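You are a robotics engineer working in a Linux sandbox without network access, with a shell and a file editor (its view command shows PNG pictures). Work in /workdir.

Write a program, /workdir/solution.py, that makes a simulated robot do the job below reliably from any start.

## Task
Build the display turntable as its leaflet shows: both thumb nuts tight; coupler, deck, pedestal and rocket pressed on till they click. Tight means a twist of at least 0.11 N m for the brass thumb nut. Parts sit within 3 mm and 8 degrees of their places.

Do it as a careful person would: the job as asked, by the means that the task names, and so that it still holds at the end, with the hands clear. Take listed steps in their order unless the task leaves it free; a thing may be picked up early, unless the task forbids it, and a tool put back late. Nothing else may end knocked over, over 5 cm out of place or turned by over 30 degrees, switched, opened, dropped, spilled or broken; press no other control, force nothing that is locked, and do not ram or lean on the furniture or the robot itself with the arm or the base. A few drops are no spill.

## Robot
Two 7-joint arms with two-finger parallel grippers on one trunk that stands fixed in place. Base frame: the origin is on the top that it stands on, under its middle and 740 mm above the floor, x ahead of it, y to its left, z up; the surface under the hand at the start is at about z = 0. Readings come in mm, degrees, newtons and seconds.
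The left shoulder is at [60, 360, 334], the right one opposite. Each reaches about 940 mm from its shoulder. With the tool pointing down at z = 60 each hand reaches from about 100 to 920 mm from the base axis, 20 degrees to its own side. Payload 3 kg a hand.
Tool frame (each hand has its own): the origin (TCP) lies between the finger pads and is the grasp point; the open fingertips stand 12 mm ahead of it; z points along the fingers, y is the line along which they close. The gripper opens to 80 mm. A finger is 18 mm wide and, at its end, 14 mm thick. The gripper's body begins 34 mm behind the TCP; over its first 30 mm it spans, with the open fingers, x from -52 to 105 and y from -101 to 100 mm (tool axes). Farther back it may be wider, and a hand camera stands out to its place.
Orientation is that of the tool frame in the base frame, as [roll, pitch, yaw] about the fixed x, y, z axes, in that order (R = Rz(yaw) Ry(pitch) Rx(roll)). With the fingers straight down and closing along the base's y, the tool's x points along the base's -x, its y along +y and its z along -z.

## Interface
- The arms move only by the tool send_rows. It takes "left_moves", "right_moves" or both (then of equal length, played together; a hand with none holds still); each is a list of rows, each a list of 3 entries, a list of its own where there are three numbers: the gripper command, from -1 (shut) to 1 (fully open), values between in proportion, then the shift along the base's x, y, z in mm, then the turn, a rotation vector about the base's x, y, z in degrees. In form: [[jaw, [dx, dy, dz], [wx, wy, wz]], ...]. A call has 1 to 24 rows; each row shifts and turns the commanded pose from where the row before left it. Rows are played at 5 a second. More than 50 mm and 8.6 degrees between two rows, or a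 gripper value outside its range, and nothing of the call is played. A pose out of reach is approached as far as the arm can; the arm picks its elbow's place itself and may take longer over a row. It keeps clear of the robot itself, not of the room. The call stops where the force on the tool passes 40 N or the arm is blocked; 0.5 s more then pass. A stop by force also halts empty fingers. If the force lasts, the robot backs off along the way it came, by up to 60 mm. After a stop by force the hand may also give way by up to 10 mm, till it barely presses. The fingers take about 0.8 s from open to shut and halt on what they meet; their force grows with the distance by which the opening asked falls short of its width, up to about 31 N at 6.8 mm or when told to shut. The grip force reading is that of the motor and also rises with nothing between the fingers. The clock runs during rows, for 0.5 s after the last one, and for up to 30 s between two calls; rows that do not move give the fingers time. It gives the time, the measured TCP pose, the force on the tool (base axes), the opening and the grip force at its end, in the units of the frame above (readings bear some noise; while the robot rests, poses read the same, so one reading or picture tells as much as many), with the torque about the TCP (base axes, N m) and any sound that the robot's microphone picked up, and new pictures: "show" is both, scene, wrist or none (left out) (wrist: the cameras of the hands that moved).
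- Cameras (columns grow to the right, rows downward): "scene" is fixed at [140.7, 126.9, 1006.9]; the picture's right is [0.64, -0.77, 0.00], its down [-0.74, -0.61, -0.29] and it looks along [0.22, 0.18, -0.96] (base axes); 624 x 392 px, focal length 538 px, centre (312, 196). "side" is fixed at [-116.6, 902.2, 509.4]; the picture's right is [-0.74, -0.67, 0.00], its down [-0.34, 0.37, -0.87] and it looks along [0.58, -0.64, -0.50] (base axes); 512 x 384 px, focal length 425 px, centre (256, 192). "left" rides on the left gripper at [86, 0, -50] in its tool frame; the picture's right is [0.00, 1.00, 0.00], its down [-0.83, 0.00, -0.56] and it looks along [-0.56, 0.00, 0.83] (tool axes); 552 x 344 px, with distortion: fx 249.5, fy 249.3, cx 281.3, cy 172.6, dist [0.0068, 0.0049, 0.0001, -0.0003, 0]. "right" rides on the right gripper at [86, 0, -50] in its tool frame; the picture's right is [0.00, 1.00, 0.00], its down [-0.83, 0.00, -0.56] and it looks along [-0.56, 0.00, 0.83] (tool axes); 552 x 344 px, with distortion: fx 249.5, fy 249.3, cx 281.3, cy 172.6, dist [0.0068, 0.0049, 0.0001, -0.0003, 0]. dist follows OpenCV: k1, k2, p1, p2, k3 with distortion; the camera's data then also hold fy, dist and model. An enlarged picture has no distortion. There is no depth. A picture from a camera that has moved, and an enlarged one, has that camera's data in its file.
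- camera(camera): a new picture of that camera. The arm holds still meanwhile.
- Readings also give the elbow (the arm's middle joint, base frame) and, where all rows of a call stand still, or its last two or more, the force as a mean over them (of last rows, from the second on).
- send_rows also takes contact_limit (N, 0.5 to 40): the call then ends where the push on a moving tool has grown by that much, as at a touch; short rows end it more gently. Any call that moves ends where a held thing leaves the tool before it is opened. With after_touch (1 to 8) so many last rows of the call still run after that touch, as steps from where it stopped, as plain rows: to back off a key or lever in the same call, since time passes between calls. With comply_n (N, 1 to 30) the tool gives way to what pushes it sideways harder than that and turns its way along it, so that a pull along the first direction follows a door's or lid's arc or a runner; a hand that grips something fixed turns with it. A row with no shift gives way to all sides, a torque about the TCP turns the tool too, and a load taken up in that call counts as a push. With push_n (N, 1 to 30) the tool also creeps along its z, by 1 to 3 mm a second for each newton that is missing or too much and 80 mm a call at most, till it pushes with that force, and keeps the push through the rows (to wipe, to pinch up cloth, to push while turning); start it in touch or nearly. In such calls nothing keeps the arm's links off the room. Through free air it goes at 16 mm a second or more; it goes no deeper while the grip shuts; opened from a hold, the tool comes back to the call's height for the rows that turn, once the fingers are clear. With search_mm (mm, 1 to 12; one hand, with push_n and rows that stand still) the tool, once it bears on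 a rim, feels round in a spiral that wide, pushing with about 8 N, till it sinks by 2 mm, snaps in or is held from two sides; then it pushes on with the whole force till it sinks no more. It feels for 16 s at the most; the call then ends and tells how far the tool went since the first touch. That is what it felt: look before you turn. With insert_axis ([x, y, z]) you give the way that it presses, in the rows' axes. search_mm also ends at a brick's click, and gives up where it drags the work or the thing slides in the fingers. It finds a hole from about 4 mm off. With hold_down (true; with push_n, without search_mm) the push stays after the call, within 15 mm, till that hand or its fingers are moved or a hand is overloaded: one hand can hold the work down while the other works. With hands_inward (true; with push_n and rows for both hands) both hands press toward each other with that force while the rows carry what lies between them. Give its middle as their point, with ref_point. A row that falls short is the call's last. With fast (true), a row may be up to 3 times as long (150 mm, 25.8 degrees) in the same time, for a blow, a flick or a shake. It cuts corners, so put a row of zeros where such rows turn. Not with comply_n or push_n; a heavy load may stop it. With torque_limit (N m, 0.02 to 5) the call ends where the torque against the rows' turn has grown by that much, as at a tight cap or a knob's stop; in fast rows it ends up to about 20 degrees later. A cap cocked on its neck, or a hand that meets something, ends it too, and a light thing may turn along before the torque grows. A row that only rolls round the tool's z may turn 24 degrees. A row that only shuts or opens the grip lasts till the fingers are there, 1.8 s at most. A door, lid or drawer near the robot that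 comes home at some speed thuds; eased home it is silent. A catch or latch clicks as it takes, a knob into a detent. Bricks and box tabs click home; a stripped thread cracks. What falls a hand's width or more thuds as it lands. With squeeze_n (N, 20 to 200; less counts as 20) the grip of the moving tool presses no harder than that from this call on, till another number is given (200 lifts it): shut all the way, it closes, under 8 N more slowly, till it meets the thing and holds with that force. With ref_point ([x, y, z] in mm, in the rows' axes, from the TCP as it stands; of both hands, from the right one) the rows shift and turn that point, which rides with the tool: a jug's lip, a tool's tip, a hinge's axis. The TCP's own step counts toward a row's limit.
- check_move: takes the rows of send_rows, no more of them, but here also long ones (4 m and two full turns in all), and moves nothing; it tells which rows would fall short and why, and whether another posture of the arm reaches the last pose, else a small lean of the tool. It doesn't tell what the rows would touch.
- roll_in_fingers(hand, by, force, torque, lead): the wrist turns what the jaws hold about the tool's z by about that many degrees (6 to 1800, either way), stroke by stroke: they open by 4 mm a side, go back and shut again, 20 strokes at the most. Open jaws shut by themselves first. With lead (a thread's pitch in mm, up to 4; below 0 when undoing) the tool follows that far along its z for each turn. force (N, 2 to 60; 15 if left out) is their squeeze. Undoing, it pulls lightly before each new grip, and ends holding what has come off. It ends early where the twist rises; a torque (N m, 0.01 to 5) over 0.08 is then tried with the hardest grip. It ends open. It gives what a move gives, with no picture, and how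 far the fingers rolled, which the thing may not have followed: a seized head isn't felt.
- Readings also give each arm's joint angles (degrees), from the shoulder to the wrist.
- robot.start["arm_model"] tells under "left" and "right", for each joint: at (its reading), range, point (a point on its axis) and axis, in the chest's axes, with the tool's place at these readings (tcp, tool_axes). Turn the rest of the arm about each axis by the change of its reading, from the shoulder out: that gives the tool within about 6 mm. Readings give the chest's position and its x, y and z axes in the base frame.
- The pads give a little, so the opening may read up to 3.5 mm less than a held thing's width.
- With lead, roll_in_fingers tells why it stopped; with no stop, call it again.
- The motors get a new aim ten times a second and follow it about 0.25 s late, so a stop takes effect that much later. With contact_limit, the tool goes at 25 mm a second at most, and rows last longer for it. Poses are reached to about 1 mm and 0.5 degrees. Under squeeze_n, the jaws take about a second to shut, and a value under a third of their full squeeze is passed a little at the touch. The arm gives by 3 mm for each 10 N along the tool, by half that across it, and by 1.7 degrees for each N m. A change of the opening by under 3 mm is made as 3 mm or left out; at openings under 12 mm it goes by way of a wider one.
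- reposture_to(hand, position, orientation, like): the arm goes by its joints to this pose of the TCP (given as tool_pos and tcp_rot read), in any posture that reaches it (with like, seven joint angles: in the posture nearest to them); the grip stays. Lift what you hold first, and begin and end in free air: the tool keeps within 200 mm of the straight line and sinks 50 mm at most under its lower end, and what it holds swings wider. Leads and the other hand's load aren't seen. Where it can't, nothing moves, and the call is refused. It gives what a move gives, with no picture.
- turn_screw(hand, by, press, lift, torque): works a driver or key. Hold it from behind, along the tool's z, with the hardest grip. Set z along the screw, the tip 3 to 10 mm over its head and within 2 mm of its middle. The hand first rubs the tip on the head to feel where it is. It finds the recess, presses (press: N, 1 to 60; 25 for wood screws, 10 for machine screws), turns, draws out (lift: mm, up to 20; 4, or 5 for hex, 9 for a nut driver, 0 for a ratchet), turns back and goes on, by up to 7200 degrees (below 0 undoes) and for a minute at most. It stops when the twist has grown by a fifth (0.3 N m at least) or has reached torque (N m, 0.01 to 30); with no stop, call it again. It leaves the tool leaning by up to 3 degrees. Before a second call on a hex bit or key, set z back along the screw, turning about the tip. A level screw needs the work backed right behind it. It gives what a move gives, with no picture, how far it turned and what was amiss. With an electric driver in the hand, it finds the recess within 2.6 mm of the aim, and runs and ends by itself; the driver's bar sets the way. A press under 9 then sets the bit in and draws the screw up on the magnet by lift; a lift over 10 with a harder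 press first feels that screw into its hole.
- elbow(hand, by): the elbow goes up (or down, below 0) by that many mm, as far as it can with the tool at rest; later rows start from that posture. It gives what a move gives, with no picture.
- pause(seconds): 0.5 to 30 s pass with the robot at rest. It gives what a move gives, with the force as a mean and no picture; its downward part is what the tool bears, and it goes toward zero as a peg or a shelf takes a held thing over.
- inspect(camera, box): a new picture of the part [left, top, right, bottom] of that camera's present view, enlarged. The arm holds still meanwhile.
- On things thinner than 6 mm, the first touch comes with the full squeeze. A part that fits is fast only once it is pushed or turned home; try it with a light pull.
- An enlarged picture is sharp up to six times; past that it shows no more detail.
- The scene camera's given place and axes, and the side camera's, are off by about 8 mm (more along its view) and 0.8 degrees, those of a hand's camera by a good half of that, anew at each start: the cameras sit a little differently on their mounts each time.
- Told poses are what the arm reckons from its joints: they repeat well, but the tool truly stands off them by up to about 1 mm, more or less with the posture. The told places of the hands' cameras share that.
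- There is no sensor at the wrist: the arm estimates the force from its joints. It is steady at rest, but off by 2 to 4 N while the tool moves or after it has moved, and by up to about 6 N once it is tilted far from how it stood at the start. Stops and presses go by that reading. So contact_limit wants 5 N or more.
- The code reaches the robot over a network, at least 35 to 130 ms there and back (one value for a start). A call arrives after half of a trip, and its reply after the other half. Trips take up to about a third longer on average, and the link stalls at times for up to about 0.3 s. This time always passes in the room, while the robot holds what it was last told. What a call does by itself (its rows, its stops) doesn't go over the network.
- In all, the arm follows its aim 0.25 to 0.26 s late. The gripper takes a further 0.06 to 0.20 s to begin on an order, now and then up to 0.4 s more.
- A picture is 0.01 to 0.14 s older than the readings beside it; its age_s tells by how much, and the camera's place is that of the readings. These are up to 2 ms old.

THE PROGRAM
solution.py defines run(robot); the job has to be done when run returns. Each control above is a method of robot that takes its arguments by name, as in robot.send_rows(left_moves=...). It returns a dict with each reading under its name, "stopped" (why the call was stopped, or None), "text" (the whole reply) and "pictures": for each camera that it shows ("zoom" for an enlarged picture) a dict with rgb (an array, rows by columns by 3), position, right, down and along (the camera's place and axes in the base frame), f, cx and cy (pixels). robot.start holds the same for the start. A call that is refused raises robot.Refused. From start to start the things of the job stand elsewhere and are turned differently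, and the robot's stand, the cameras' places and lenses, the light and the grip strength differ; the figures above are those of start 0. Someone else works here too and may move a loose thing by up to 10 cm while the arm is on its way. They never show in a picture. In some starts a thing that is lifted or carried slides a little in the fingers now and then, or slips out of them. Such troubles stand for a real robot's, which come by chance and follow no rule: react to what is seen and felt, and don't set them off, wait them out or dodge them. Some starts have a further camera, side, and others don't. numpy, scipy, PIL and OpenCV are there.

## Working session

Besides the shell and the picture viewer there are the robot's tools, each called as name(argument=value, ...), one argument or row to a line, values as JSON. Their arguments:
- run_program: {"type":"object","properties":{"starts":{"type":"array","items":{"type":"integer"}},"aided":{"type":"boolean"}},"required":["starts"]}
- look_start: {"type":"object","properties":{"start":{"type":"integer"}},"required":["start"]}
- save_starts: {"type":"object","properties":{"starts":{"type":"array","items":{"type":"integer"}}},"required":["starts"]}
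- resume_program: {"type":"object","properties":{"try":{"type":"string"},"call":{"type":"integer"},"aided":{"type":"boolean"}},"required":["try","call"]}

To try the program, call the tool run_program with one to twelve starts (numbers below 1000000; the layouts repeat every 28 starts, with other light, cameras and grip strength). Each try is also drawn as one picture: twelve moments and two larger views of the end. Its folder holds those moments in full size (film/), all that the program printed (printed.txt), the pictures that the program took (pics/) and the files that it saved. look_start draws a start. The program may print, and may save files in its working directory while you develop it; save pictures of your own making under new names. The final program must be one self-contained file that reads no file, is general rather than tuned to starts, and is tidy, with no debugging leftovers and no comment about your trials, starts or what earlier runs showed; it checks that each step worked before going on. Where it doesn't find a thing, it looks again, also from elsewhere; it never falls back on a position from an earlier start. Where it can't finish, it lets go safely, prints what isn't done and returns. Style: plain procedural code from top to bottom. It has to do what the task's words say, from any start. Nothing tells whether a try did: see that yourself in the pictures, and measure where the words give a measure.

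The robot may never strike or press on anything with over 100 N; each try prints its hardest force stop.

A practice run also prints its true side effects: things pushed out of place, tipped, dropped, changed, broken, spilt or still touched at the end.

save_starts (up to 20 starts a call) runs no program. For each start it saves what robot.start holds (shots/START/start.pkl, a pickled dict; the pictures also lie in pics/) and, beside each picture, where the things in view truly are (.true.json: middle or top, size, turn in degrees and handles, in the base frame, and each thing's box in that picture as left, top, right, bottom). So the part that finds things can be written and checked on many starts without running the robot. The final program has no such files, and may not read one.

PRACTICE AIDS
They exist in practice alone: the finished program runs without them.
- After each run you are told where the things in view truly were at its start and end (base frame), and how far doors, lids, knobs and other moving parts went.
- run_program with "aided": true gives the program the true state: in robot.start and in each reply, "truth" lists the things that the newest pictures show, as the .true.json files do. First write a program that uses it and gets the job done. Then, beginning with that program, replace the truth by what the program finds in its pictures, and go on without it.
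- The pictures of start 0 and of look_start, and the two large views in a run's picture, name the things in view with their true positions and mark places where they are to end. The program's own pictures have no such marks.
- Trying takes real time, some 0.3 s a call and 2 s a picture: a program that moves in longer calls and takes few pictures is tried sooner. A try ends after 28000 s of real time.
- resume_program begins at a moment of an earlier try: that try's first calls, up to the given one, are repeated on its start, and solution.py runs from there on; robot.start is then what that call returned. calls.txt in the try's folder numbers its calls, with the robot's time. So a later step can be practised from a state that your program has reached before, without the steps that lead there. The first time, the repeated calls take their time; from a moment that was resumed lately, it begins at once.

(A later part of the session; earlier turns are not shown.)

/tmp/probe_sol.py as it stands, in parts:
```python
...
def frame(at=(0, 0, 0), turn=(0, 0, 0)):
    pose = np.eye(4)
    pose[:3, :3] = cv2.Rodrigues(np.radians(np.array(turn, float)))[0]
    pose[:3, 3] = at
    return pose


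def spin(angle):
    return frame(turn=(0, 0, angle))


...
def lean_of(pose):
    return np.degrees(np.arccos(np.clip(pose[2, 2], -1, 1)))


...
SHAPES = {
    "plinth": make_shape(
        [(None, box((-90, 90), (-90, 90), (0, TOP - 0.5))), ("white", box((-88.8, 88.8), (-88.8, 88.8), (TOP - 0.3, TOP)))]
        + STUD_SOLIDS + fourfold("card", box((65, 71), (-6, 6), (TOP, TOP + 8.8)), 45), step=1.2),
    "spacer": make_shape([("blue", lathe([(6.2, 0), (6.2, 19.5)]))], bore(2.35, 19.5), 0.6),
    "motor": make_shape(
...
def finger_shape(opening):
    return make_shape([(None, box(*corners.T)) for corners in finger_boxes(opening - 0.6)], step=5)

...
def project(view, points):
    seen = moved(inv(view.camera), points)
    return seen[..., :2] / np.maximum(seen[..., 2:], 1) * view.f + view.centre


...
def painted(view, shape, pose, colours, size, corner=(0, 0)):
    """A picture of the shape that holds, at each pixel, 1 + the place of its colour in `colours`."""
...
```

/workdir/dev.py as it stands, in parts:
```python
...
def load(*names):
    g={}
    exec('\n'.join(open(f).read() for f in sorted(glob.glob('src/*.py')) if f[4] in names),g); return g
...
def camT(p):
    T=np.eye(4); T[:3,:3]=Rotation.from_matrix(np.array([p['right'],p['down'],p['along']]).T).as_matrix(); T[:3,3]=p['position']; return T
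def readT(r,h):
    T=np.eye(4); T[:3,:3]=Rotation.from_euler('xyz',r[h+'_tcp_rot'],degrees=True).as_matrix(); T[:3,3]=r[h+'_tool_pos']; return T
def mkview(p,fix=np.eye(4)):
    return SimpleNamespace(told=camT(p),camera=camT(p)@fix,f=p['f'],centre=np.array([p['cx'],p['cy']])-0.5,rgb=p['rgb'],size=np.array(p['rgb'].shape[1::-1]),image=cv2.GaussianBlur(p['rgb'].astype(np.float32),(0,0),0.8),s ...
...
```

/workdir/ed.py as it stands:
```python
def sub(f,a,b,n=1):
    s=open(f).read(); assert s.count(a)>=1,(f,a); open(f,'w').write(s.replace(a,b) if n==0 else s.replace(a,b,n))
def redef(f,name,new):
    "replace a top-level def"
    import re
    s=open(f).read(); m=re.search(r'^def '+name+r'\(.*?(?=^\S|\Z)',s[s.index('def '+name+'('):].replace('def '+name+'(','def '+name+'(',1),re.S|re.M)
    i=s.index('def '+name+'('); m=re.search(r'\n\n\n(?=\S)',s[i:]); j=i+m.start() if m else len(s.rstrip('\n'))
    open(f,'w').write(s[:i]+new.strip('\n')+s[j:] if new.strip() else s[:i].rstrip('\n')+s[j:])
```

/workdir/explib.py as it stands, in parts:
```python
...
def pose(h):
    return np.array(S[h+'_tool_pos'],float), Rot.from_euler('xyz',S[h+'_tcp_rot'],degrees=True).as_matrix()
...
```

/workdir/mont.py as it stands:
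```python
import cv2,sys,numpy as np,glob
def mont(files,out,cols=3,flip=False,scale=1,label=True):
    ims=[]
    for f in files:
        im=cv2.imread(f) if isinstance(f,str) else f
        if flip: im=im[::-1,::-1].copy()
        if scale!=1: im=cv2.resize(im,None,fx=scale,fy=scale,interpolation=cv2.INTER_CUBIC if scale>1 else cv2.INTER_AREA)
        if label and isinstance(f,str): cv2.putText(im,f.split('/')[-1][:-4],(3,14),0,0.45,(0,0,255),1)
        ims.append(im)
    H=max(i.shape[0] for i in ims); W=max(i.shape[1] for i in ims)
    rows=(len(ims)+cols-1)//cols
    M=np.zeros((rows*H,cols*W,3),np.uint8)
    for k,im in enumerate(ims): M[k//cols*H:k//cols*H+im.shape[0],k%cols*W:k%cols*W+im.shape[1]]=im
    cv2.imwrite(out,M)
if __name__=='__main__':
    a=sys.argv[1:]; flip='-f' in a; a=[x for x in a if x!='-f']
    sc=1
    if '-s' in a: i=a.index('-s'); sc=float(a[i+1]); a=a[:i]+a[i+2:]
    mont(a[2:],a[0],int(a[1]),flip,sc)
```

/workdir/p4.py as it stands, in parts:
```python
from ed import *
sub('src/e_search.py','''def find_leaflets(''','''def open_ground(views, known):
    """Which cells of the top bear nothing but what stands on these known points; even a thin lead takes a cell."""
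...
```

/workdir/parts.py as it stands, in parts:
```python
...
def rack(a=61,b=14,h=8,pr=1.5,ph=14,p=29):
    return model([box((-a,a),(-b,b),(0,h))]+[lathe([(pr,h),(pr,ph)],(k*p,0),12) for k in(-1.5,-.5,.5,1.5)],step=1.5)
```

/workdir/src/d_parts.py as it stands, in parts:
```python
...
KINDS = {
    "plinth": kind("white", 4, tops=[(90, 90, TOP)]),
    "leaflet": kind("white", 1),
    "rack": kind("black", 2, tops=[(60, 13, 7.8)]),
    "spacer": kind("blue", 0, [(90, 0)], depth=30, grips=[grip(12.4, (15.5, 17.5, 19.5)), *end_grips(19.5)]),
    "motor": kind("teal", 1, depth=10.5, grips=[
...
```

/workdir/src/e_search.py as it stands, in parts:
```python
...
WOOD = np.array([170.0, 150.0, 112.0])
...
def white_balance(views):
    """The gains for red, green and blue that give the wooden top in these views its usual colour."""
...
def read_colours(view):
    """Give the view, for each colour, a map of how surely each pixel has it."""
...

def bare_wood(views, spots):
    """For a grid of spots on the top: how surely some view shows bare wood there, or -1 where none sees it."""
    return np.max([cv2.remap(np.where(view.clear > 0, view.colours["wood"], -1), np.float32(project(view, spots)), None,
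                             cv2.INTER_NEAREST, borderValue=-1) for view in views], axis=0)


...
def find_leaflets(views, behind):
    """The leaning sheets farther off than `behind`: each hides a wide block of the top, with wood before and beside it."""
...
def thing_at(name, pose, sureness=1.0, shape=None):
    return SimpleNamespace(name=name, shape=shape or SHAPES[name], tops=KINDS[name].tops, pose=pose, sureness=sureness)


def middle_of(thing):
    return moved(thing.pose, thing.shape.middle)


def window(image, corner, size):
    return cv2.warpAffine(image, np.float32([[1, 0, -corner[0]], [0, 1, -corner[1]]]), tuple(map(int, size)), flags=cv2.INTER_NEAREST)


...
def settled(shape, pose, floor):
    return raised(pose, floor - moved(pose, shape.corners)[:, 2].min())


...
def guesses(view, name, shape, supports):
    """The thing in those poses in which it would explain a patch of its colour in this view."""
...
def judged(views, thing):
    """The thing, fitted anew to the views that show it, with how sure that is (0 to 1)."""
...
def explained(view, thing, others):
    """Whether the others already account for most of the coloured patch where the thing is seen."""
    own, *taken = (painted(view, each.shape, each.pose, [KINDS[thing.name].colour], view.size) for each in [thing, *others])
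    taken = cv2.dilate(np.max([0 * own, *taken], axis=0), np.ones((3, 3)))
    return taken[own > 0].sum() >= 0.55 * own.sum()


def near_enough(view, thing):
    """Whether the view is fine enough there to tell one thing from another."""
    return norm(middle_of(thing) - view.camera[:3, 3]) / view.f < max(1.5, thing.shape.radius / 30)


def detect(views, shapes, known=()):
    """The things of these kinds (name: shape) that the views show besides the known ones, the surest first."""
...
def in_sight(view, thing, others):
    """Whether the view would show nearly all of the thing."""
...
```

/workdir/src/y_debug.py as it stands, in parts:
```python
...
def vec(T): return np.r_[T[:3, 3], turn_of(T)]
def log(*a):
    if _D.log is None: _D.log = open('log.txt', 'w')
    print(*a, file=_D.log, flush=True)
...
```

```bash
cd /workdir; export OMP_NUM_THREADS=1 OPENBLAS_NUM_THREADS=1; cat > rv.py <<'E'
"replay views of a run"
from dev import *
import json,os
globals().update(load(*'abcdefghi'))
def pic(run,n):
    j=json.load(open(f'runs/{run}/pics/{n:03d}_zoom.json')); j['rgb']=cv2.imread(f'runs/{run}/pics/{n:03d}_zoom.png')[:,:,::-1]; return j
def numbers(run): return sorted(int(os.path.basename(f).split('_')[0]) for f in glob.glob(f'runs/{run}/pics/*_zoom.json'))
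def fix_of(run):
    d=pickle.load(open(sorted(glob.glob(f'runs/{run}/dbg_*_close.pkl'))[0],'rb')); v=d['view']
    return inv(camT(pic(run,d['call'])))@v['camera'], inv(v['tool'])@v['camera']
def views_of(run,ns,opening=80):
    fix,mount=fix_of(run); gains=white_balance([mkview(pic(run,numbers(run)[0]))]); out=[]
    for n in ns:
        v=mkview(pic(run,n),fix); v.image=v.image*gains; v.tool=v.camera@inv(mount); v.screens=[(finger_shape(opening),v.tool)]; v.n=n; read_colours(v); out.append(v)
    return out
def surveys(run):
    ns=numbers(run); out=[]
    for k,n in enumerate(ns[:-7]):
        if all(ns[k+i+1]==ns[k+i]+1 and 380<json.load(open(f'runs/{run}/pics/{ns[k+i]:03d}_zoom.json'))['position'][2] for i in (0,2,4,6)) and not (out and n in out[-1]):
            out.append([m for m in ns[k:k+10] if json.load(open(f'runs/{run}/pics/{m:03d}_zoom.json'))['position'][2]>380])
    return out
def show(t): return f"{t.name} {middle_of(t).round()} lean{lean_of(t.pose):.0f} s{t.sureness:.2f}"+(f" sh{t.share:.2f}" if hasattr(t,'share') else '')
E
cat > t34.py <<'E'
from rv import *
run='043_start134'; S=surveys(run); print(len(S),S[-3:])
for ns in S[-3:]:
    V=views_of(run,ns); rack=detect(V,{'rack':SHAPES['rack']})[0]; print(show(rack))
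    for v in V:
        for g in guesses(v,'post',SHAPES['post'],[rack]):
            if norm(middle_of(g)[:2]-rack.pose[:2,3])<90 and near_enough(v,g): print('  ',v.n,show(g),'->',show(judged([v],g)),explained(v,g,[rack]))
E
python t34.py
```

```text
27 [[1239, 1240, 1243, 1244, 1247, 1248, 1251, 1252], [1259, 1260, 1263, 1264, 1267, 1268, 1271, 1272, 1275, 1276], [1284, 1285, 1288, 1289, 1292, 1293, 1297, 1298]]Traceback (most recent call last):
  File "/workdir/t34.py", line 4, in <module>
    V=views_of(run,ns); rack=detect(V,{'rack':SHAPES['rack']})[0]; print(show(rack))
  File "/workdir/rv.py", line 12, in views_of
    fix,mount=fix_of(run); gains=white_balance([mkview(pic(run,numbers(run)[0]))]); out=[]
              ~~~~~~^^^^^
  File "/workdir/rv.py", line 10, in fix_of
    return inv(camT(pic(run,d['call'])))@v['camera'], inv(v['tool'])@v['camera']
                    ~~~^^^^^^^^^^^^^^^
  File "/workdir/rv.py", line 6, in pic
    j=json.load(open(f'runs/{run}/pics/{n:03d}_zoom.json')); j['rgb']=cv2.imread(f'runs/{run}/pics/{n:03d}_zoom.png')[:,:,::-1]; return j
                ~~~~^^^^^^^^^^^^^^^^^^^^^^^^^^^^^^^^^^^^^^
FileNotFoundError: [Errno 2] No such file or directory: 'runs/043_start134/pics/038_zoom.json'
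```

```bash
cd /workdir; export OMP_NUM_THREADS=1 OPENBLAS_NUM_THREADS=1; ls runs/043_start134/pics | wc -l;  ls runs/043_start134/pics | sort -n | head -8 | tr '\n' ' '; ls runs/043_start134/dbg_*_close.pkl | tail -2
```

```text
898
000_left.json 000_left.png 000_right.json 000_right.png 000_scene.json 000_scene.png 000_side.json 000_side.png runs/043_start134/dbg_0672_close.pkl
runs/043_start134/dbg_0700_close.pkl
```

```bash
cd /workdir; export OMP_NUM_THREADS=1 OPENBLAS_NUM_THREADS=1; python - <<'E'
from ed import *
sub('rv.py',"dbg_*_close.pkl'))[0]","dbg_*_*.pkl'))[-1]")
sub('rv.py',"white_balance([mkview(pic(run,numbers(run)[0]))])","white_balance([mkview(pic(run,n),fix) for n in ns])")
E
python t34.py; cat o1.txt
```

```text
27 [[1239, 1240, 1243, 1244, 1247, 1248, 1251, 1252], [1259, 1260, 1263, 1264, 1267, 1268, 1271, 1272, 1275, 1276], [1284, 1285, 1288, 1289, 1292, 1293, 1297, 1298]]Traceback (most recent call last):
  File "/workdir/t34.py", line 4, in <module>
    V=views_of(run,ns); rack=detect(V,{'rack':SHAPES['rack']})[0]; print(show(rack))
                             ~~~~~~~~~~~~~~~~~~~~~~~~~~~~~~~~~^^^
IndexError: list index out of range
```

```bash
cd /workdir; export OMP_NUM_THREADS=1 OPENBLAS_NUM_THREADS=1; python - <<'E'
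from rv import *
run='043_start134'; f=sorted(glob.glob(f'runs/{run}/dbg_*_*.pkl'))[-1]; d=pickle.load(open(f,'rb')); print(f,d['call'],vec(d['view']['camera']),d['view']['f']); 
for n in range(d['call']-3,d['call']+4):
    try: p=pic(run,n); print(n,vec(camT(p)),p['f'])
    except Exception as e: pass
E
cat o1.txt; ps aux | grep t33 | head -2
```

```text
runs/043_start134/dbg_0728_seen.pkl 728 [ 381.55  174.02  156.39   62.87 -148.13  -45.62] 714.7
728 [ 171.1   308.1   196.7  -131.8   -85.81   19.66] 252.3
729 [ 171.1   308.1   196.7  -131.8   -85.81   19.67] 783.6
agent    12126  0.0  0.0   4320  2608 ?        S    09:27   0:00 grep t33
```

```bash
cd /workdir; export OMP_NUM_THREADS=1 OPENBLAS_NUM_THREADS=1; python - <<'E'
from ed import *
redef('rv.py','fix_of','XX') if 0 else None
sub('rv.py',"    return inv(camT(pic(run,d['call'])))@v['camera']","    js={n:json.load(open(f'runs/{run}/pics/{n:03d}_zoom.json')) for n in numbers(run)}; n=min(js,key=lambda n:norm(js[n]['position']-v['camera'][:3,3])+abs(js[n]['f']-v['f']))\n    return inv(camT(js[n]))@v['camera']")
E
python t34.py
```

```text
27 [[1239, 1240, 1243, 1244, 1247, 1248, 1251, 1252], [1259, 1260, 1263, 1264, 1267, 1268, 1271, 1272, 1275, 1276], [1284, 1285, 1288, 1289, 1292, 1293, 1297, 1298]]
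rack [390. 376.   7.] lean0 s0.65 sh0.83
   1239 post [387. 418.  15.] lean90 s0.72 -> post [387. 417.  15.] lean90 s0.37 sh0.49 True
   1239 post [385. 406.  18.] lean90 s0.71 -> post [383. 405.  18.] lean90 s0.43 sh0.59 True
   1239 post [385. 407.  15.] lean90 s0.71 -> post [385. 407.  15.] lean90 s0.36 sh0.47 True
   1240 post [386. 399.  15.] lean90 s0.71 -> post [386. 398.  15.] lean90 s0.28 sh0.38 True
   1240 post [394. 400.  15.] lean90 s0.70 -> post [395. 399.  15.] lean90 s0.24 sh0.33 True
   1240 post [388. 401.  15.] lean90 s0.70 -> post [386. 400.  15.] lean90 s0.22 sh0.29 True
   1243 post [387. 376.  15.] lean90 s0.69 -> post [386. 377.  15.] lean90 s0.34 sh0.49 True
   1243 post [387. 380.  15.] lean90 s0.68 -> post [386. 381.  15.] lean90 s0.27 sh0.39 True
   1243 post [385. 376.  15.] lean90 s0.67 -> post [385. 377.  15.] lean90 s0.28 sh0.41 True
   1243 post [387. 420.  15.] lean90 s0.71 -> post [386. 422.  15.] lean90 s0.37 sh0.51 True
   1243 post [387. 414.  15.] lean90 s0.70 -> post [386. 413.  15.] lean90 s0.30 sh0.43 True
   1243 post [385. 419.  15.] lean90 s0.70 -> post [385. 418.  15.] lean90 s0.33 sh0.46 True
   1243 post [385. 339.  15.] lean90 s0.62 -> post [385. 339.  15.] lean90 s0.33 sh0.52 True
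   1243 post [387. 326.  15.] lean90 s0.61 -> post [386. 324.  15.] lean90 s0.28 sh0.47 True
   1243 post [387. 341.  15.] lean90 s0.60 -> post [386. 339.  15.] lean90 s0.42 sh0.67 True
   1244 post [393. 380.  15.] lean90 s0.64 -> post [394. 381.  15.] lean90 s0.17 sh0.26 True
   1244 post [394. 374.  15.] lean90 s0.63 -> post [396. 374.  15.] lean90 s0.21 sh0.32 True
   1244 post [387. 381.  15.] lean90 s0.63 -> post [386. 380.  15.] lean90 s0.15 sh0.23 True
   1244 post [394. 419.  15.] lean90 s0.64 -> post [396. 418.  15.] lean90 s0.22 sh0.34 True
   1244 post [387. 419.  15.] lean90 s0.64 -> post [388. 418.  15.] lean90 s0.13 sh0.20 True
   1244 post [392. 419.  15.] lean90 s0.64 -> post [392. 419.  15.] lean90 s0.19 sh0.28 True
   1244 post [396. 334.  15.] lean90 s0.64 -> post [396. 333.  15.] lean90 s0.16 sh0.25 True
   1244 post [395. 334.  15.] lean90 s0.62 -> post [396. 333.  15.] lean90 s0.22 sh0.34 True
   1244 post [398. 331.  15.] lean90 s0.62 -> post [396. 333.  15.] lean90 s0.26 sh0.42 True
   1247 post [385. 383.  18.] lean90 s0.64 -> post [383. 383.  18.] lean90 s0.32 sh0.46 True
   1247 post [383. 404.  18.] lean90 s0.63 -> post [382. 404.  18.] lean90 s0.20 sh0.29 True
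   1247 post [384. 410.  18.] lean90 s0.63 -> post [385. 411.  18.] lean90 s0.26 sh0.40 True
   1247 post [385. 383.  18.] lean90 s0.65 -> post [383. 383.  18.] lean90 s0.32 sh0.46 True
   1247 post [384. 390.  15.] lean90 s0.63 -> post [383. 390.  15.] lean90 s0.18 sh0.28 True
   1247 post [383. 389.  18.] lean90 s0.62 -> post [384. 390.  18.] lean90 s0.18 sh0.29 True
   1247 post [385. 327.  18.] lean90 s0.67 -> post [386. 328.  18.] lean90 s0.23 sh0.34 True
   1247 post [384. 333.  18.] lean90 s0.66 -> post [383. 333.  18.] lean90 s0.41 sh0.58 True
   1247 post [384. 334.  15.] lean90 s0.65 -> post [386. 333.  15.] lean90 s0.31 sh0.48 True
   1248 post [387. 388.  15.] lean90 s0.67 -> post [386. 387.  15.] lean90 s0.19 sh0.27 True
   1248 post [393. 389.  15.] lean90 s0.66 -> post [393. 388.  15.] lean90 s0.18 sh0.26 True
   1248 post [386. 412.  15.] lean90 s0.66 -> post [386. 412.  15.] lean90 s0.24 sh0.35 True
   1248 post [387. 388.  15.] lean90 s0.67 -> post [386. 387.  15.] lean90 s0.19 sh0.27 True
   1248 post [393. 389.  15.] lean90 s0.66 -> post [393. 388.  15.] lean90 s0.18 sh0.26 True
   1248 post [393. 376.  15.] lean90 s0.66 -> post [395. 375.  15.] lean90 s0.18 sh0.26 True
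   1248 post [386. 333.  15.] lean90 s0.68 -> post [386. 333.  15.] lean90 s0.27 sh0.39 True
   1248 post [386. 333.  15.] lean90 s0.68 -> post [385. 333.  15.] lean90 s0.32 sh0.47 True
   1248 post [393. 327.  15.] lean90 s0.66 -> post [394. 328.  15.] lean90 s0.23 sh0.34 True
rack [390. 377.   7.] lean0 s0.61 sh0.72
   1263 post [386. 316.  18.] lean90 s0.47 -> post [386. 316.  18.] lean90 s0.19 sh0.39 True
   1263 post [386. 312.  18.] lean90 s0.46 -> post [387. 311.  18.] lean90 s0.12 sh0.25 True
   1263 post [398. 315.  18.] lean90 s0.46 -> post [399. 315.  18.] lean90 s0.19 sh0.40 True
   1267 post [396. 380.  15.] lean90 s0.66 -> post [397. 380.  15.] lean90 s0.22 sh0.32 True
   1267 post [397. 381.  15.] lean90 s0.65 -> post [397. 380.  15.] lean90 s0.31 sh0.46 True
   1267 post [388. 377.  15.] lean90 s0.65 -> post [388. 378.  15.] lean90 s0.20 sh0.30 True
   1267 post [394. 415.  15.] lean90 s0.67 -> post [393. 415.  15.] lean90 s0.25 sh0.36 True
   1267 post [396. 414.  15.] lean90 s0.67 -> post [397. 413.  15.] lean90 s0.32 sh0.45 True
   1267 post [388. 415.  15.] lean90 s0.67 -> post [388. 415.  15.] lean90 s0.20 sh0.29 True
   1267 post [389. 334.  15.] lean90 s0.67 -> post [389. 335.  15.] lean90 s0.23 sh0.35 True
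   1267 post [396. 333.  15.] lean90 s0.66 -> post [397. 334.  15.] lean90 s0.31 sh0.45 True
   1267 post [388. 334.  15.] lean90 s0.66 -> post [389. 335.  15.] lean90 s0.16 sh0.24 True
   1271 post [396. 365.  15.] lean90 s0.68 -> post [397. 364.  15.] lean90 s0.20 sh0.29 True
   1271 post [396. 363.  15.] lean90 s0.65 -> post [396. 364.  15.] lean90 s0.15 sh0.23 True
   1271 post [395. 372.  15.] lean90 s0.65 -> post [397. 372.  15.] lean90 s0.25 sh0.36 True
   1271 post [395. 418.  15.] lean90 s0.67 -> post [395. 417.  15.] lean90 s0.15 sh0.22 True
   1271 post [395. 417.  15.] lean90 s0.67 -> post [394. 418.  15.] lean90 s0.20 sh0.30 True
   1271 post [388. 417.  15.] lean90 s0.67 -> post [387. 418.  15.] lean90 s0.17 sh0.25 True
   1271 post [400. 334.  15.] lean90 s0.60 -> post [399. 333.  15.] lean90 s0.24 sh0.39 True
   1271 post [399. 333.  18.] lean90 s0.58 -> post [400. 332.  18.] lean90 s0.24 sh0.40 True
   1271 post [385. 334.  18.] lean90 s0.58 -> post [383. 332.  18.] lean90 s0.16 sh0.28 True
rack [390. 376.   7.] lean0 s0.76 sh0.89
   1289 post [386. 373.  15.] lean90 s0.66 -> post [385. 371.  15.] lean90 s0.28 sh0.43 True
   1289 post [386. 375.  15.] lean90 s0.66 -> post [385. 376.  15.] lean90 s0.22 sh0.34 True
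   1289 post [393. 367.  15.] lean90 s0.65 -> post [393. 369.  15.] lean90 s0.27 sh0.40 True
   1289 post [386. 417.  15.] lean90 s0.67 -> post [384. 419.  15.] lean90 s0.20 sh0.31 True
   1289 post [392. 417.  15.] lean90 s0.67 -> post [394. 418.  15.] lean90 s0.19 sh0.29 True
   1289 post [386. 418.  15.] lean90 s0.66 -> post [386. 418.  15.] lean90 s0.21 sh0.31 True
   1289 post [397. 334.  15.] lean90 s0.63 -> post [396. 332.  15.] lean90 s0.34 sh0.55 True
   1289 post [397. 333.  18.] lean90 s0.62 -> post [395. 332.  18.] lean90 s0.32 sh0.52 True
   1289 post [395. 335.  18.] lean90 s0.59 -> post [397. 335.  18.] lean90 s0.22 sh0.39 True
   1293 post [385. 414.  15.] lean90 s0.67 -> post [385. 414.  15.] lean90 s0.22 sh0.33 True
   1293 post [385. 415.  15.] lean90 s0.67 -> post [385. 415.  15.] lean90 s0.24 sh0.35 True
   1293 post [392. 415.  15.] lean90 s0.66 -> post [394. 414.  15.] lean90 s0.20 sh0.30 True
   1293 post [386. 382.  15.] lean90 s0.64 -> post [385. 382.  15.] lean90 s0.22 sh0.34 True
   1293 post [393. 373.  15.] lean90 s0.64 -> post [393. 373.  15.] lean90 s0.20 sh0.31 True
   1293 post [385. 383.  15.] lean90 s0.64 -> post [384. 384.  15.] lean90 s0.22 sh0.35 True
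   1293 post [386. 335.  15.] lean90 s0.66 -> post [385. 336.  15.] lean90 s0.22 sh0.33 True
   1293 post [385. 335.  15.] lean90 s0.65 -> post [385. 332.  15.] lean90 s0.27 sh0.42 True
   1293 post [395. 333.  15.] lean90 s0.65 -> post [395. 334.  15.] lean90 s0.22 sh0.34 True
   1298 post [396. 319.  18.] lean90 s0.57 -> post [396. 318.  18.] lean90 s0.27 sh0.47 True
   1298 post [383. 318.  18.] lean90 s0.57 -> post [383. 318.  18.] lean90 s0.18 sh0.33 True
   1298 post [395. 317.  18.] lean90 s0.56 -> post [395. 318.  18.] lean90 s0.23 sh0.42 True
```

```bash
cd /workdir; export OMP_NUM_THREADS=1 OPENBLAS_NUM_THREADS=1; python - <<'E'
from ed import *
E='src/e_search.py'
sub(E,'''def bare_wood(views, spots):''','''def rub_out_racks(view, things):
    """A rack is darker than the black parts; take its shade out of the view's black, so that a part lying on it stands out."""
    brightness = view.image.mean(2)
    for rack in (thing for thing in things if thing.name == "rack"):
        covered = painted(view, rack.shape, rack.pose, ["black"], view.size) * (view.clear > 0)
        if covered.any():
            dark = brightness < 1.5 * np.percentile(brightness[covered > 0], 40)
            view.colours["black"][dark & (cv2.dilate(covered, np.ones((5, 5))) > 0)] = 0


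def bare_wood(views, spots):''')
sub(E,'''    own, *taken = (painted(''','''    others = [other for other in others if (other.name == "rack") == (thing.name == "rack")]
    own, *taken = (painted(''')
E
cat > t34.py <<'E'
from rv import *
run='043_start134'; S=surveys(run)
for ns in S[-3:]:
    V=views_of(run,ns); rack=detect(V,{'rack':SHAPES['rack']})[0]
    for v in V: rub_out_racks(v,[rack])
    print(show(rack),[show(t) for t in detect(V,{n:SHAPES[n] for n in ('post','coupler','pedestal')},[rack]) if norm(middle_of(t)[:2]-rack.pose[:2,3])<110])
E
python t34.py; cat o1.txt
```

```text
rack [390. 376.   7.] lean0 s0.65 sh0.83 []
rack [390. 377.   7.] lean0 s0.61 sh0.72 []
rack [390. 376.   7.] lean0 s0.76 sh0.89 []
22 74s spa<1>:41(S p-0 l0):8 spa:67f mot:56f nut:11[96 c69] nut:36[96 c87] pos:SHOVE<13>:248p60(S p60 l0):16 pos:12 pos:71p-10>f30>p-10 pos:33 cou:13 dec:38 ped:21 roc:16p5(S p5 l102):127p40>p-62
```

```bash
cd /workdir; export OMP_NUM_THREADS=1 OPENBLAS_NUM_THREADS=1; cat > t34.py <<'E'
from rv import *
from mont import mont
run='043_start134'; S=surveys(run); out=[]
for ns in S[-2:]:
    V=views_of(run,ns); rack=detect(V,{'rack':SHAPES['rack']})[0]
    for v in V:
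        p=np.int32(project(v,np.array([400,345,15.])))
        if not ((p>20)&(p<v.size-20)).all(): continue
        a=window(v.colours['black'],p-45,(90,90)); rub_out_racks(v,[rack]); b=window(v.colours['black'],p-45,(90,90))
        out+=[np.uint8(np.hstack([window(v.image,p-45,(90,90))[:,:,::-1].clip(0,255)]+[np.dstack([x*255]*3) for x in (a,b,window(v.colours['white'],p-45,(90,90)))]))]
        print(v.n,[(show(g),show(judged([v],g))[-12:]) for g in guesses(v,'post',SHAPES['post'],[rack]) if norm(middle_of(g)[:2]-(400,345))<40])
mont(out[:4],'v/a.png',1,scale=2,label=False)
E
python t34.py
```

```text
1267 []
1271 []
1289 [('post [400. 348.  18.] lean90 s0.37', 's0.28 sh0.81')]
1293 [('post [401. 350.  10.] lean90 s0.41', 's0.30 sh0.75')]
```

View /workdir/v/a.png

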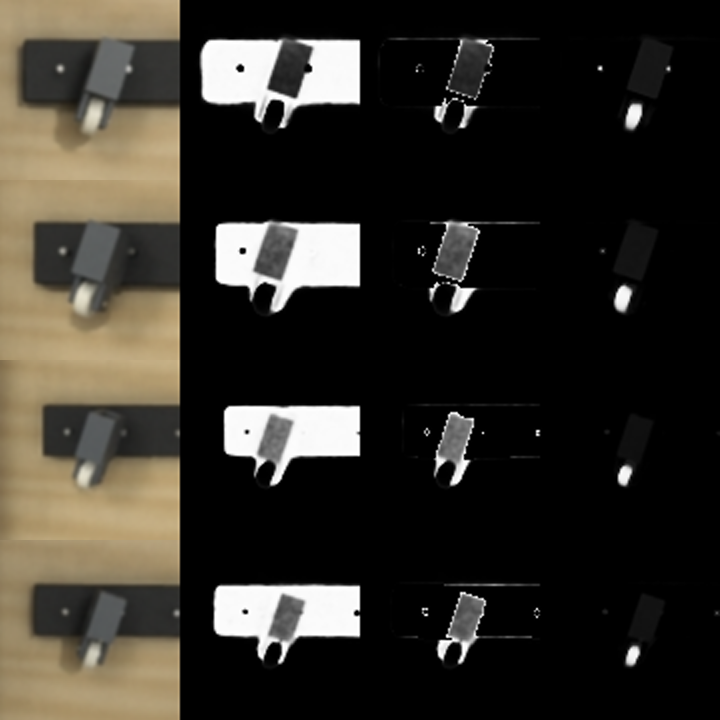

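```bash
cd /workdir; export OMP_NUM_THREADS=1 OPENBLAS_NUM_THREADS=1; cat t13.py | head -40
```

```text
import os; from dev import *; from mont import mont
globals().update(load(*'abcde'))
FIX=pickle.load(open('fix031.pkl','rb')); ims=[]
FS=finger_shape(80)
sel=sys.argv[1:] 
for r in RUNS:
    if (sel and r[-2:] not in sel) or RUNS.index(r)%2==int(os.environ.get("H",2)): continue
    D=pickle.load(open(r+'/L.pkl','rb')); fx=FIX[r] if r[-2:] not in ('42','53','30') else np.eye(4); Mt=inv(readT(D['now'],'left'))@camT(D['start']['left'])
    V=[mkview(p,fx) for p in D['L'] if p['name']=='z2']; g=white_balance(V); t0=time.time()
    for v in V:
        v.image=v.image*g; v.screens=[(FS,v.told@inv(Mt))]; read_colours(v)
    t1=time.time(); A=detect(V,['plinth'])[:1]; A+=detect(V,['rack','deck'],A); A+=find_leaflets(V,A[0].pose[0,3]+90); t2=time.time()
    B=detect(V,['spacer','motor','nut','post','coupler','pedestal','rocket'],A); t3=time.time()
    TR=[t for t in D['truth'] if t['name'].replace('chart','leaflet').split()[-1] in SHAPES]; used=set(); out=[]
    for th in A+B:
        m=moved(th.pose,th.shape.middle); c=[(norm(m[:2]-t['centre'][:2]),i) for i,t in enumerate(TR) if t['name'].replace('chart','leaflet').endswith(th.name)]
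        d,i=min(c) if c else (999,-1)
        if d<(15 if th.name!='leaflet' else 60): used.add(i); out.append(f"{th.name[:3]}{th.sureness:.2f}"+(f"(d{d:.0f})" if d>5 else '')+(f"(t{lean_of(th.pose):.0f})" if abs(lean_of(th.pose)-TR[i].get('tilt',0))>5 else ''))
        else: out.append(f"FALSE:{th.name}{th.sureness:.2f}@{m[0]:.0f},{m[1]:.0f}")
    print(r[-2:],f"{t1-t0:.1f} {t2-t1:.1f} {t3-t2:.1f}",*out,*[f"MISS:{t['name'].split()[-1]}@{t['centre'][0]:.0f},{t['centre'][1]:.0f}" for i,t in enumerate(TR) if i not in used],flush=True)
    if sel: ims+=[draw(v,[(t.shape,t.pose) for t in A+B],1) for v in V]
if sel and ims: mont(ims,'v/a.png',4,True,0.8); print([(t['name'],np.round(t['centre']),t.get('size'),t.get('yaw')) for t in D['truth'] if t['name'].split()[-1] not in SHAPES or 'leaf' in t['name']])
```

```bash
cd /workdir; export OMP_NUM_THREADS=1 OPENBLAS_NUM_THREADS=1; cat > t35.py <<'E'
from rv import *
FIX=pickle.load(open('fix031.pkl','rb')); FS=finger_shape(80)
def truth_thing(t):
    k=t['name'].split()[-1]
    T=frame(t['centre'],(0,0,t['yaw']))@frame(turn=(0,t['tilt'],0))@spin(45 if t['tilt']==95 else 0)@frame(-np.array([11 if k=='motor' else 0,0,t['size'][2]/2]))
    return thing_at(k,settled(SHAPES[k],T,7.8 if k=='spacer' and t['centre'][2]>15 else 0))
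def survey_of(r):
    D=pickle.load(open(r+'/L.pkl','rb')); fx=FIX[r] if r[-2:] not in ('42','53','30') else np.eye(4); Mt=inv(readT(D['now'],'left'))@camT(D['start']['left'])
    V=[mkview(p,fx) for p in D['L'] if p['name']=='z2']; g=white_balance(V)
    for v in V: v.image=v.image*g; v.screens=[(FS,v.told@inv(Mt))]; read_colours(v)
    return V,[truth_thing(t) for t in D['truth'] if t['name'].split()[-1] in SHAPES and 'leaflet' not in t['name']]
def features(view):
    logs = np.log((view.image + 6) / (WOOD + 6)); tint, b = logs[..., [0, 2]] - logs[..., [1]], logs[..., 1]; w = np.float32(norm(tint, axis=2) < 0.11)
    return np.dstack([tint, b - cv2.GaussianBlur(b * w, (0, 0), 25) / (cv2.GaussianBlur(w, (0, 0), 25) + 0.01)])
if __name__=='__main__':
  ALL={}
  for r in RUNS:
    if r[-2:] in ('42','53','30'): continue
    V,T=survey_of(r); out={}
    for v in V:
        F=features(v)
        for t in T:
            if t.name in ('post','coupler','pedestal','rack','motor','spacer') and near_enough(v,t) and in_sight(v,t,T):
                s=judged([v],t); m=cv2.erode(painted(v,t.shape,s.pose,[KINDS[t.name].colour],v.size),np.ones((3,3)))>0
                if s.share>0.6 and m.any(): out.setdefault(t.name,[]).append(F[m])
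    for k,x in out.items(): ALL.setdefault(k,[]).append(np.vstack(x))
  pickle.dump(ALL,open('colours.pkl','wb'))
  for k,x in ALL.items():
    M=np.array([np.median(a,0) for a in x]); A=np.vstack(x); print(k,len(x),'medians',M.mean(0),M.std(0),'all p10/50/90',*np.percentile(A,(10,50,90),axis=0).T)
    for lo,hi in ((-3,-1.2),(-1.2,-0.8),(-0.8,-0.5),(-0.5,1)):
        B=A[(A[:,2]>lo)&(A[:,2]<=hi)]
        if len(B)>50: print('    ',lo,hi,f'{len(B)/len(A):.2f}',np.median(B,0)[:2],(np.percentile(B,84,axis=0)-np.percentile(B,16,axis=0))[:2]/2)
E
python t35.py
```

```text
motor 13 medians [-0.2   0.23  0.09] [0.   0.01 0.07] all p10/50/90 [-0.38 -0.2  -0.18] [0.2  0.23 0.26] [-0.21  0.09  0.33]
     -1.2 -0.8 0.01 [-0.33  0.16] [0.12 0.04]
     -0.8 -0.5 0.03 [-0.38  0.19] [0.15 0.06]
     -0.5 1 0.96 [-0.2   0.23] [0.08 0.02]
coupler 13 medians [-0.12  0.25 -0.68] [0.01 0.02 0.16] all p10/50/90 [-0.14 -0.12 -0.06] [0.15 0.25 0.28] [-1.04 -0.7  -0.31]
     -3 -1.2 0.06 [-0.07  0.19] [0.06 0.1 ]
     -1.2 -0.8 0.29 [-0.11  0.24] [0.03 0.05]
     -0.8 -0.5 0.39 [-0.12  0.25] [0.02 0.04]
     -0.5 1 0.26 [-0.12  0.27] [0.02 0.03]
spacer 13 medians [-0.33  0.66 -0.58] [0.07 0.08 0.07] all p10/50/90 [-0.5  -0.35 -0.14] [0.44 0.68 0.81] [-1.07 -0.57 -0.38]
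     -3 -1.2 0.05 [-0.62  1.  ] [0.25 0.25]
     -1.2 -0.8 0.27 [-0.24  0.58] [0.17 0.19]
     -0.8 -0.5 0.27 [-0.35  0.69] [0.16 0.16]
     -0.5 1 0.41 [-0.39  0.7 ] [0.09 0.08]
post 13 medians [-0.09  0.18 -0.61] [0.01 0.01 0.06] all p10/50/90 [-0.12 -0.09 -0.03] [0.08 0.18 0.25] [-0.95 -0.62  0.36]
     -3 -1.2 0.01 [-0.08  0.17] [0.05 0.08]
     -1.2 -0.8 0.24 [-0.05  0.13] [0.04 0.08]
     -0.8 -0.5 0.38 [-0.08  0.18] [0.05 0.07]
     -0.5 1 0.37 [-0.1   0.19] [0.01 0.02]
rack 13 medians [-0.12  0.26 -1.02] [0.01 0.01 0.03] all p10/50/90 [-0.14 -0.12 -0.09] [0.21 0.26 0.28] [-1.1  -1.02 -0.95]
     -3 -1.2 0.01 [-0.08  0.19] [0.05 0.09]
     -1.2 -0.8 0.95 [-0.12  0.26] [0.01 0.02]
     -0.8 -0.5 0.02 [-0.06  0.13] [0.05 0.08]
     -0.5 1 0.01 [-0.11  0.24] [0.01 0.02]
pedestal 12 medians [-0.1   0.24 -0.96] [0.01 0.01 0.1 ] all p10/50/90 [-0.13 -0.1   0.02] [-0.03  0.24  0.28] [-1.15 -0.98 -0.53]
     -3 -1.2 0.06 [-0.08  0.21] [0.08 0.17]
     -1.2 -0.8 0.70 [-0.1   0.24] [0.03 0.06]
     -0.8 -0.5 0.15 [-0.03  0.09] [0.07 0.14]
     -0.5 1 0.09 [-0.01  0.02] [0.12 0.33]
```

```bash
cd /workdir; export OMP_NUM_THREADS=1 OPENBLAS_NUM_THREADS=1; cat > t36.py <<'E'
from t35 import *
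ALL=pickle.load(open('colours.pkl','rb')); bins=np.arange(-1.3,0.7,0.1)
print(bins.round(1))
for k in ('post','coupler'): print(k,np.int32(100*np.histogram(np.vstack(ALL[k])[:,2],bins)[0]/len(np.vstack(ALL[k]))))
H={}
for r in RUNS[:8]:
    V,T=survey_of(r); P=[t for t in T if t.name=='plinth'][0]
    for v in V:
        F=features(v); m=cv2.erode(painted(v,P.shape,P.pose,['white'],v.size),np.ones((9,9)))*(v.clear>0)>0; H.setdefault('plinth',[]).append(F[m][:,2])
        m=(v.colours['steel']>0.5)&(v.clear>0); H.setdefault('steel',[]).append(F[m][:,2])
        for t in T:
            if t.name=='rocket' and in_sight(v,t,T) and near_enough(v,t):
                s=judged([v],t); c=painted(v,t.shape,s.pose,['steel','white','red'],v.size); H.setdefault('nozzle',[]).append(F[c==1][:,2]); H.setdefault('body',[]).append(F[c==2][:,2])
for k,x in H.items(): x=np.hstack(x); print(k,len(x),np.int32(100*np.histogram(x,bins)[0]/len(x)))
E
python t36.py; cat o1.txt | tail -n +2
```

```text
[-1.3 -1.2 -1.1 -1.  -0.9 -0.8 -0.7 -0.6 -0.5 -0.4 -0.3 -0.2 -0.1  0.   0.1  0.2  0.3  0.4  0.5  0.6]
post [ 0  1  4  7 10 13 14 10  5  2  2  2  2  2  2  3  6  6  0]
coupler [ 1  2  4  9 13 15 12 10  8  9  6  1  0  0  0  0  0  0  0]
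plinth 696472 [ 0  0  0  0  0  0  0  0  0  0  0  0  0  0  1  5 30 25 19]
steel 2449309 [ 0  0  0  0  0  0  0  0  0  0  2 14 42 38  2  0  0  0  0]
nozzle 3226 [ 0  0  0  0  1  1  1  3  4  6  6  6  9 39  4  3  4  2  1]
body 13204 [ 0  0  0  0  0  0  0  1  1  2  2  3  5  5  4  7 15 35 11]
23 91s spa:14 spa:35 mot:71p-10f>p-10 nut:10[120 c68] nut:95p35(S p35 l0):50[120 c83] pos:28 pos:71p50(S p50 l0):30 pos:61p10>p10 pos:38 cou:47f dec:18 ped:30 roc<9>:122p15(S p15 l102):125p45>p-57
6 66s spa:12 spa:71p40(S p40 l0):30 mot:75p10f>p10 nut:14[96 c71] nut:31[96 c83] pos:40 pos:68p-20>p-20 pos:49>f41 pos:34 cou:68p50(S p50 l0):23 dec:32 ped:133p40>p40 roc:107p45>p-57
```

```bash
cd /workdir; export OMP_NUM_THREADS=1 OPENBLAS_NUM_THREADS=1; cat > t37.py <<'E'
import t35,sys
from t35 import *
G=read_colours.__globals__
def score(r):
    V,T=survey_of(r); A=detect(V,{'plinth':SHAPES['plinth']})[:1]; A+=find_leaflets(V,A[0].pose[0,3]+90); A+=detect(V,{n:SHAPES[n] for n in ('deck','rack')},A)
    if RUB:
        for v in V: rub_out_racks(v,A)
    B=detect(V,{n:SHAPES[n] for n in ('coupler','pedestal','post','rocket')},A); out=[]; used=set()
    for th in A+B:
        if th.name=='leaflet': continue
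        d,i=min([(norm(middle_of(th)[:2]-middle_of(t)[:2]),i) for i,t in enumerate(T) if t.name==th.name]+[(999,-1)])
        if d<15: used.add(i); out.append(f"{th.name[:3]}{100*th.sureness:.0f}"+('!' if abs(lean_of(th.pose)-lean_of(T[i].pose))>10 else ''))
        else: out.append(f"FALSE:{th.name}{100*th.sureness:.0f}@{middle_of(th)[0]:.0f},{middle_of(th)[1]:.0f}")
    print(r[-2:],*sorted(out),*[f"MISS:{t.name}" for i,t in enumerate(T) if i not in used and t.name not in ('nut','spacer','motor')],flush=True)
old=dict(G['COLOURS'])
for r in RUNS[int(sys.argv[1]):int(sys.argv[2])]:
  for RUB in (0,1):
    G['COLOURS'].update(old)
    if RUB: G['COLOURS'].update(steel=((-0.12, 0.23, 0), (0.06, 0.08, 0.1)),black=((-0.1, 0.21, -0.7), (0.045, 0.075, 0.33)))
    score(r)
E
timeout 560 python t37.py 0 9
```

```text
28 FALSE:pedestal35@379,450 FALSE:pedestal37@395,507 FALSE:rack31@392,-292 cou56 dec67 ped51 pli71 pos40 pos41 pos43 pos47 rac71 roc65
28 FALSE:rack32@392,-292 cou56 dec67 ped51 pli71 pos42 pos42 pos44 pos47 rac71 roc64
29 FALSE:pedestal24@381,530 FALSE:pedestal26@391,579 FALSE:pedestal42@396,601 cou55 dec73 ped53 pli70 pos47 pos48 pos50 pos52 rac76 roc65
29 cou64 dec73 ped53 pli70 pos46 pos49 pos52 pos52 rac76 roc64
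30 FALSE:coupler36@91,495 FALSE:pedestal22@328,572 FALSE:pedestal25@329,489 FALSE:plinth48@566,-240 FALSE:post21@498,359 FALSE:post21@587,-222 FALSE:post24@340,540 FALSE:rocket22@351,-267 dec44 ped42 pos31 pos32 pos42 pos44 rac56 roc52 MISS:plinth MISS:coupler
30 FALSE:coupler36@91,495 FALSE:plinth47@566,-240 FALSE:post22@498,359 FALSE:post23@587,-222 FALSE:rocket22@351,-267 dec44 ped42 pos32 pos33 pos43 pos44 rac56 roc52 MISS:plinth MISS:coupler
31 FALSE:pedestal28@377,436 FALSE:pedestal29@392,521 FALSE:pedestal35@392,465 cou22 cou48 dec80 ped61 pli71 pos44 pos48 pos49 pos57 rac61 roc69
31 cou23 cou50 dec80 ped60 pli72 pos44 pos48 pos49 pos57 rac60 roc69
34 FALSE:pedestal27@336,281 FALSE:pedestal28@348,355 FALSE:pedestal33@337,309 FALSE:post20@614,-18 cou53 dec73 ped43 pli78 pos47 pos52 pos53 pos54 rac56 roc69
34 cou56 dec73 ped43 pli78 pos47 pos53 pos53 pos56 rac55 roc69
36 FALSE:pedestal31@396,423 FALSE:pedestal35@396,343 FALSE:post21@383,332 FALSE:post23@383,371 FALSE:post27@383,409 cou64 dec64 ped51 pli70 pos42 pos46 pos53 pos54 rac73 roc59
36 cou66 dec64 ped50 pli70 pos41 pos47 pos53 pos55 rac72 roc59
37 FALSE:pedestal22@336,621 FALSE:pedestal24@335,582 FALSE:pedestal31@336,666 FALSE:rocket26@354,-174 cou54 dec55 ped44 pli56 pos27 pos38 pos43 pos49 rac53 roc62
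37 FALSE:rocket26@354,-174 cou55 dec55 ped44 pli56 pos26 pos38 pos44 pos50 rac53 roc61
38 FALSE:pedestal20@457,318 FALSE:pedestal21@476,363 cou69 dec69 ped60 pli73 pos46 pos54 pos55 pos59 rac73 roc71
38 cou71 dec69 ped59 pli73 pos47 pos55 pos56 pos60 rac72 roc70
39 FALSE:pedestal35@380,334 FALSE:post21@380,404 FALSE:post29@672,-19 FALSE:rack25@387,421 cou60 dec63 ped61 pli81 pos50 pos51 pos53 pos60 rac73 roc62
39 FALSE:post29@672,-19 FALSE:rack23@387,422 cou64 dec63 ped61 pli81 pos52 pos52 pos54 pos61 rac73 roc62
```

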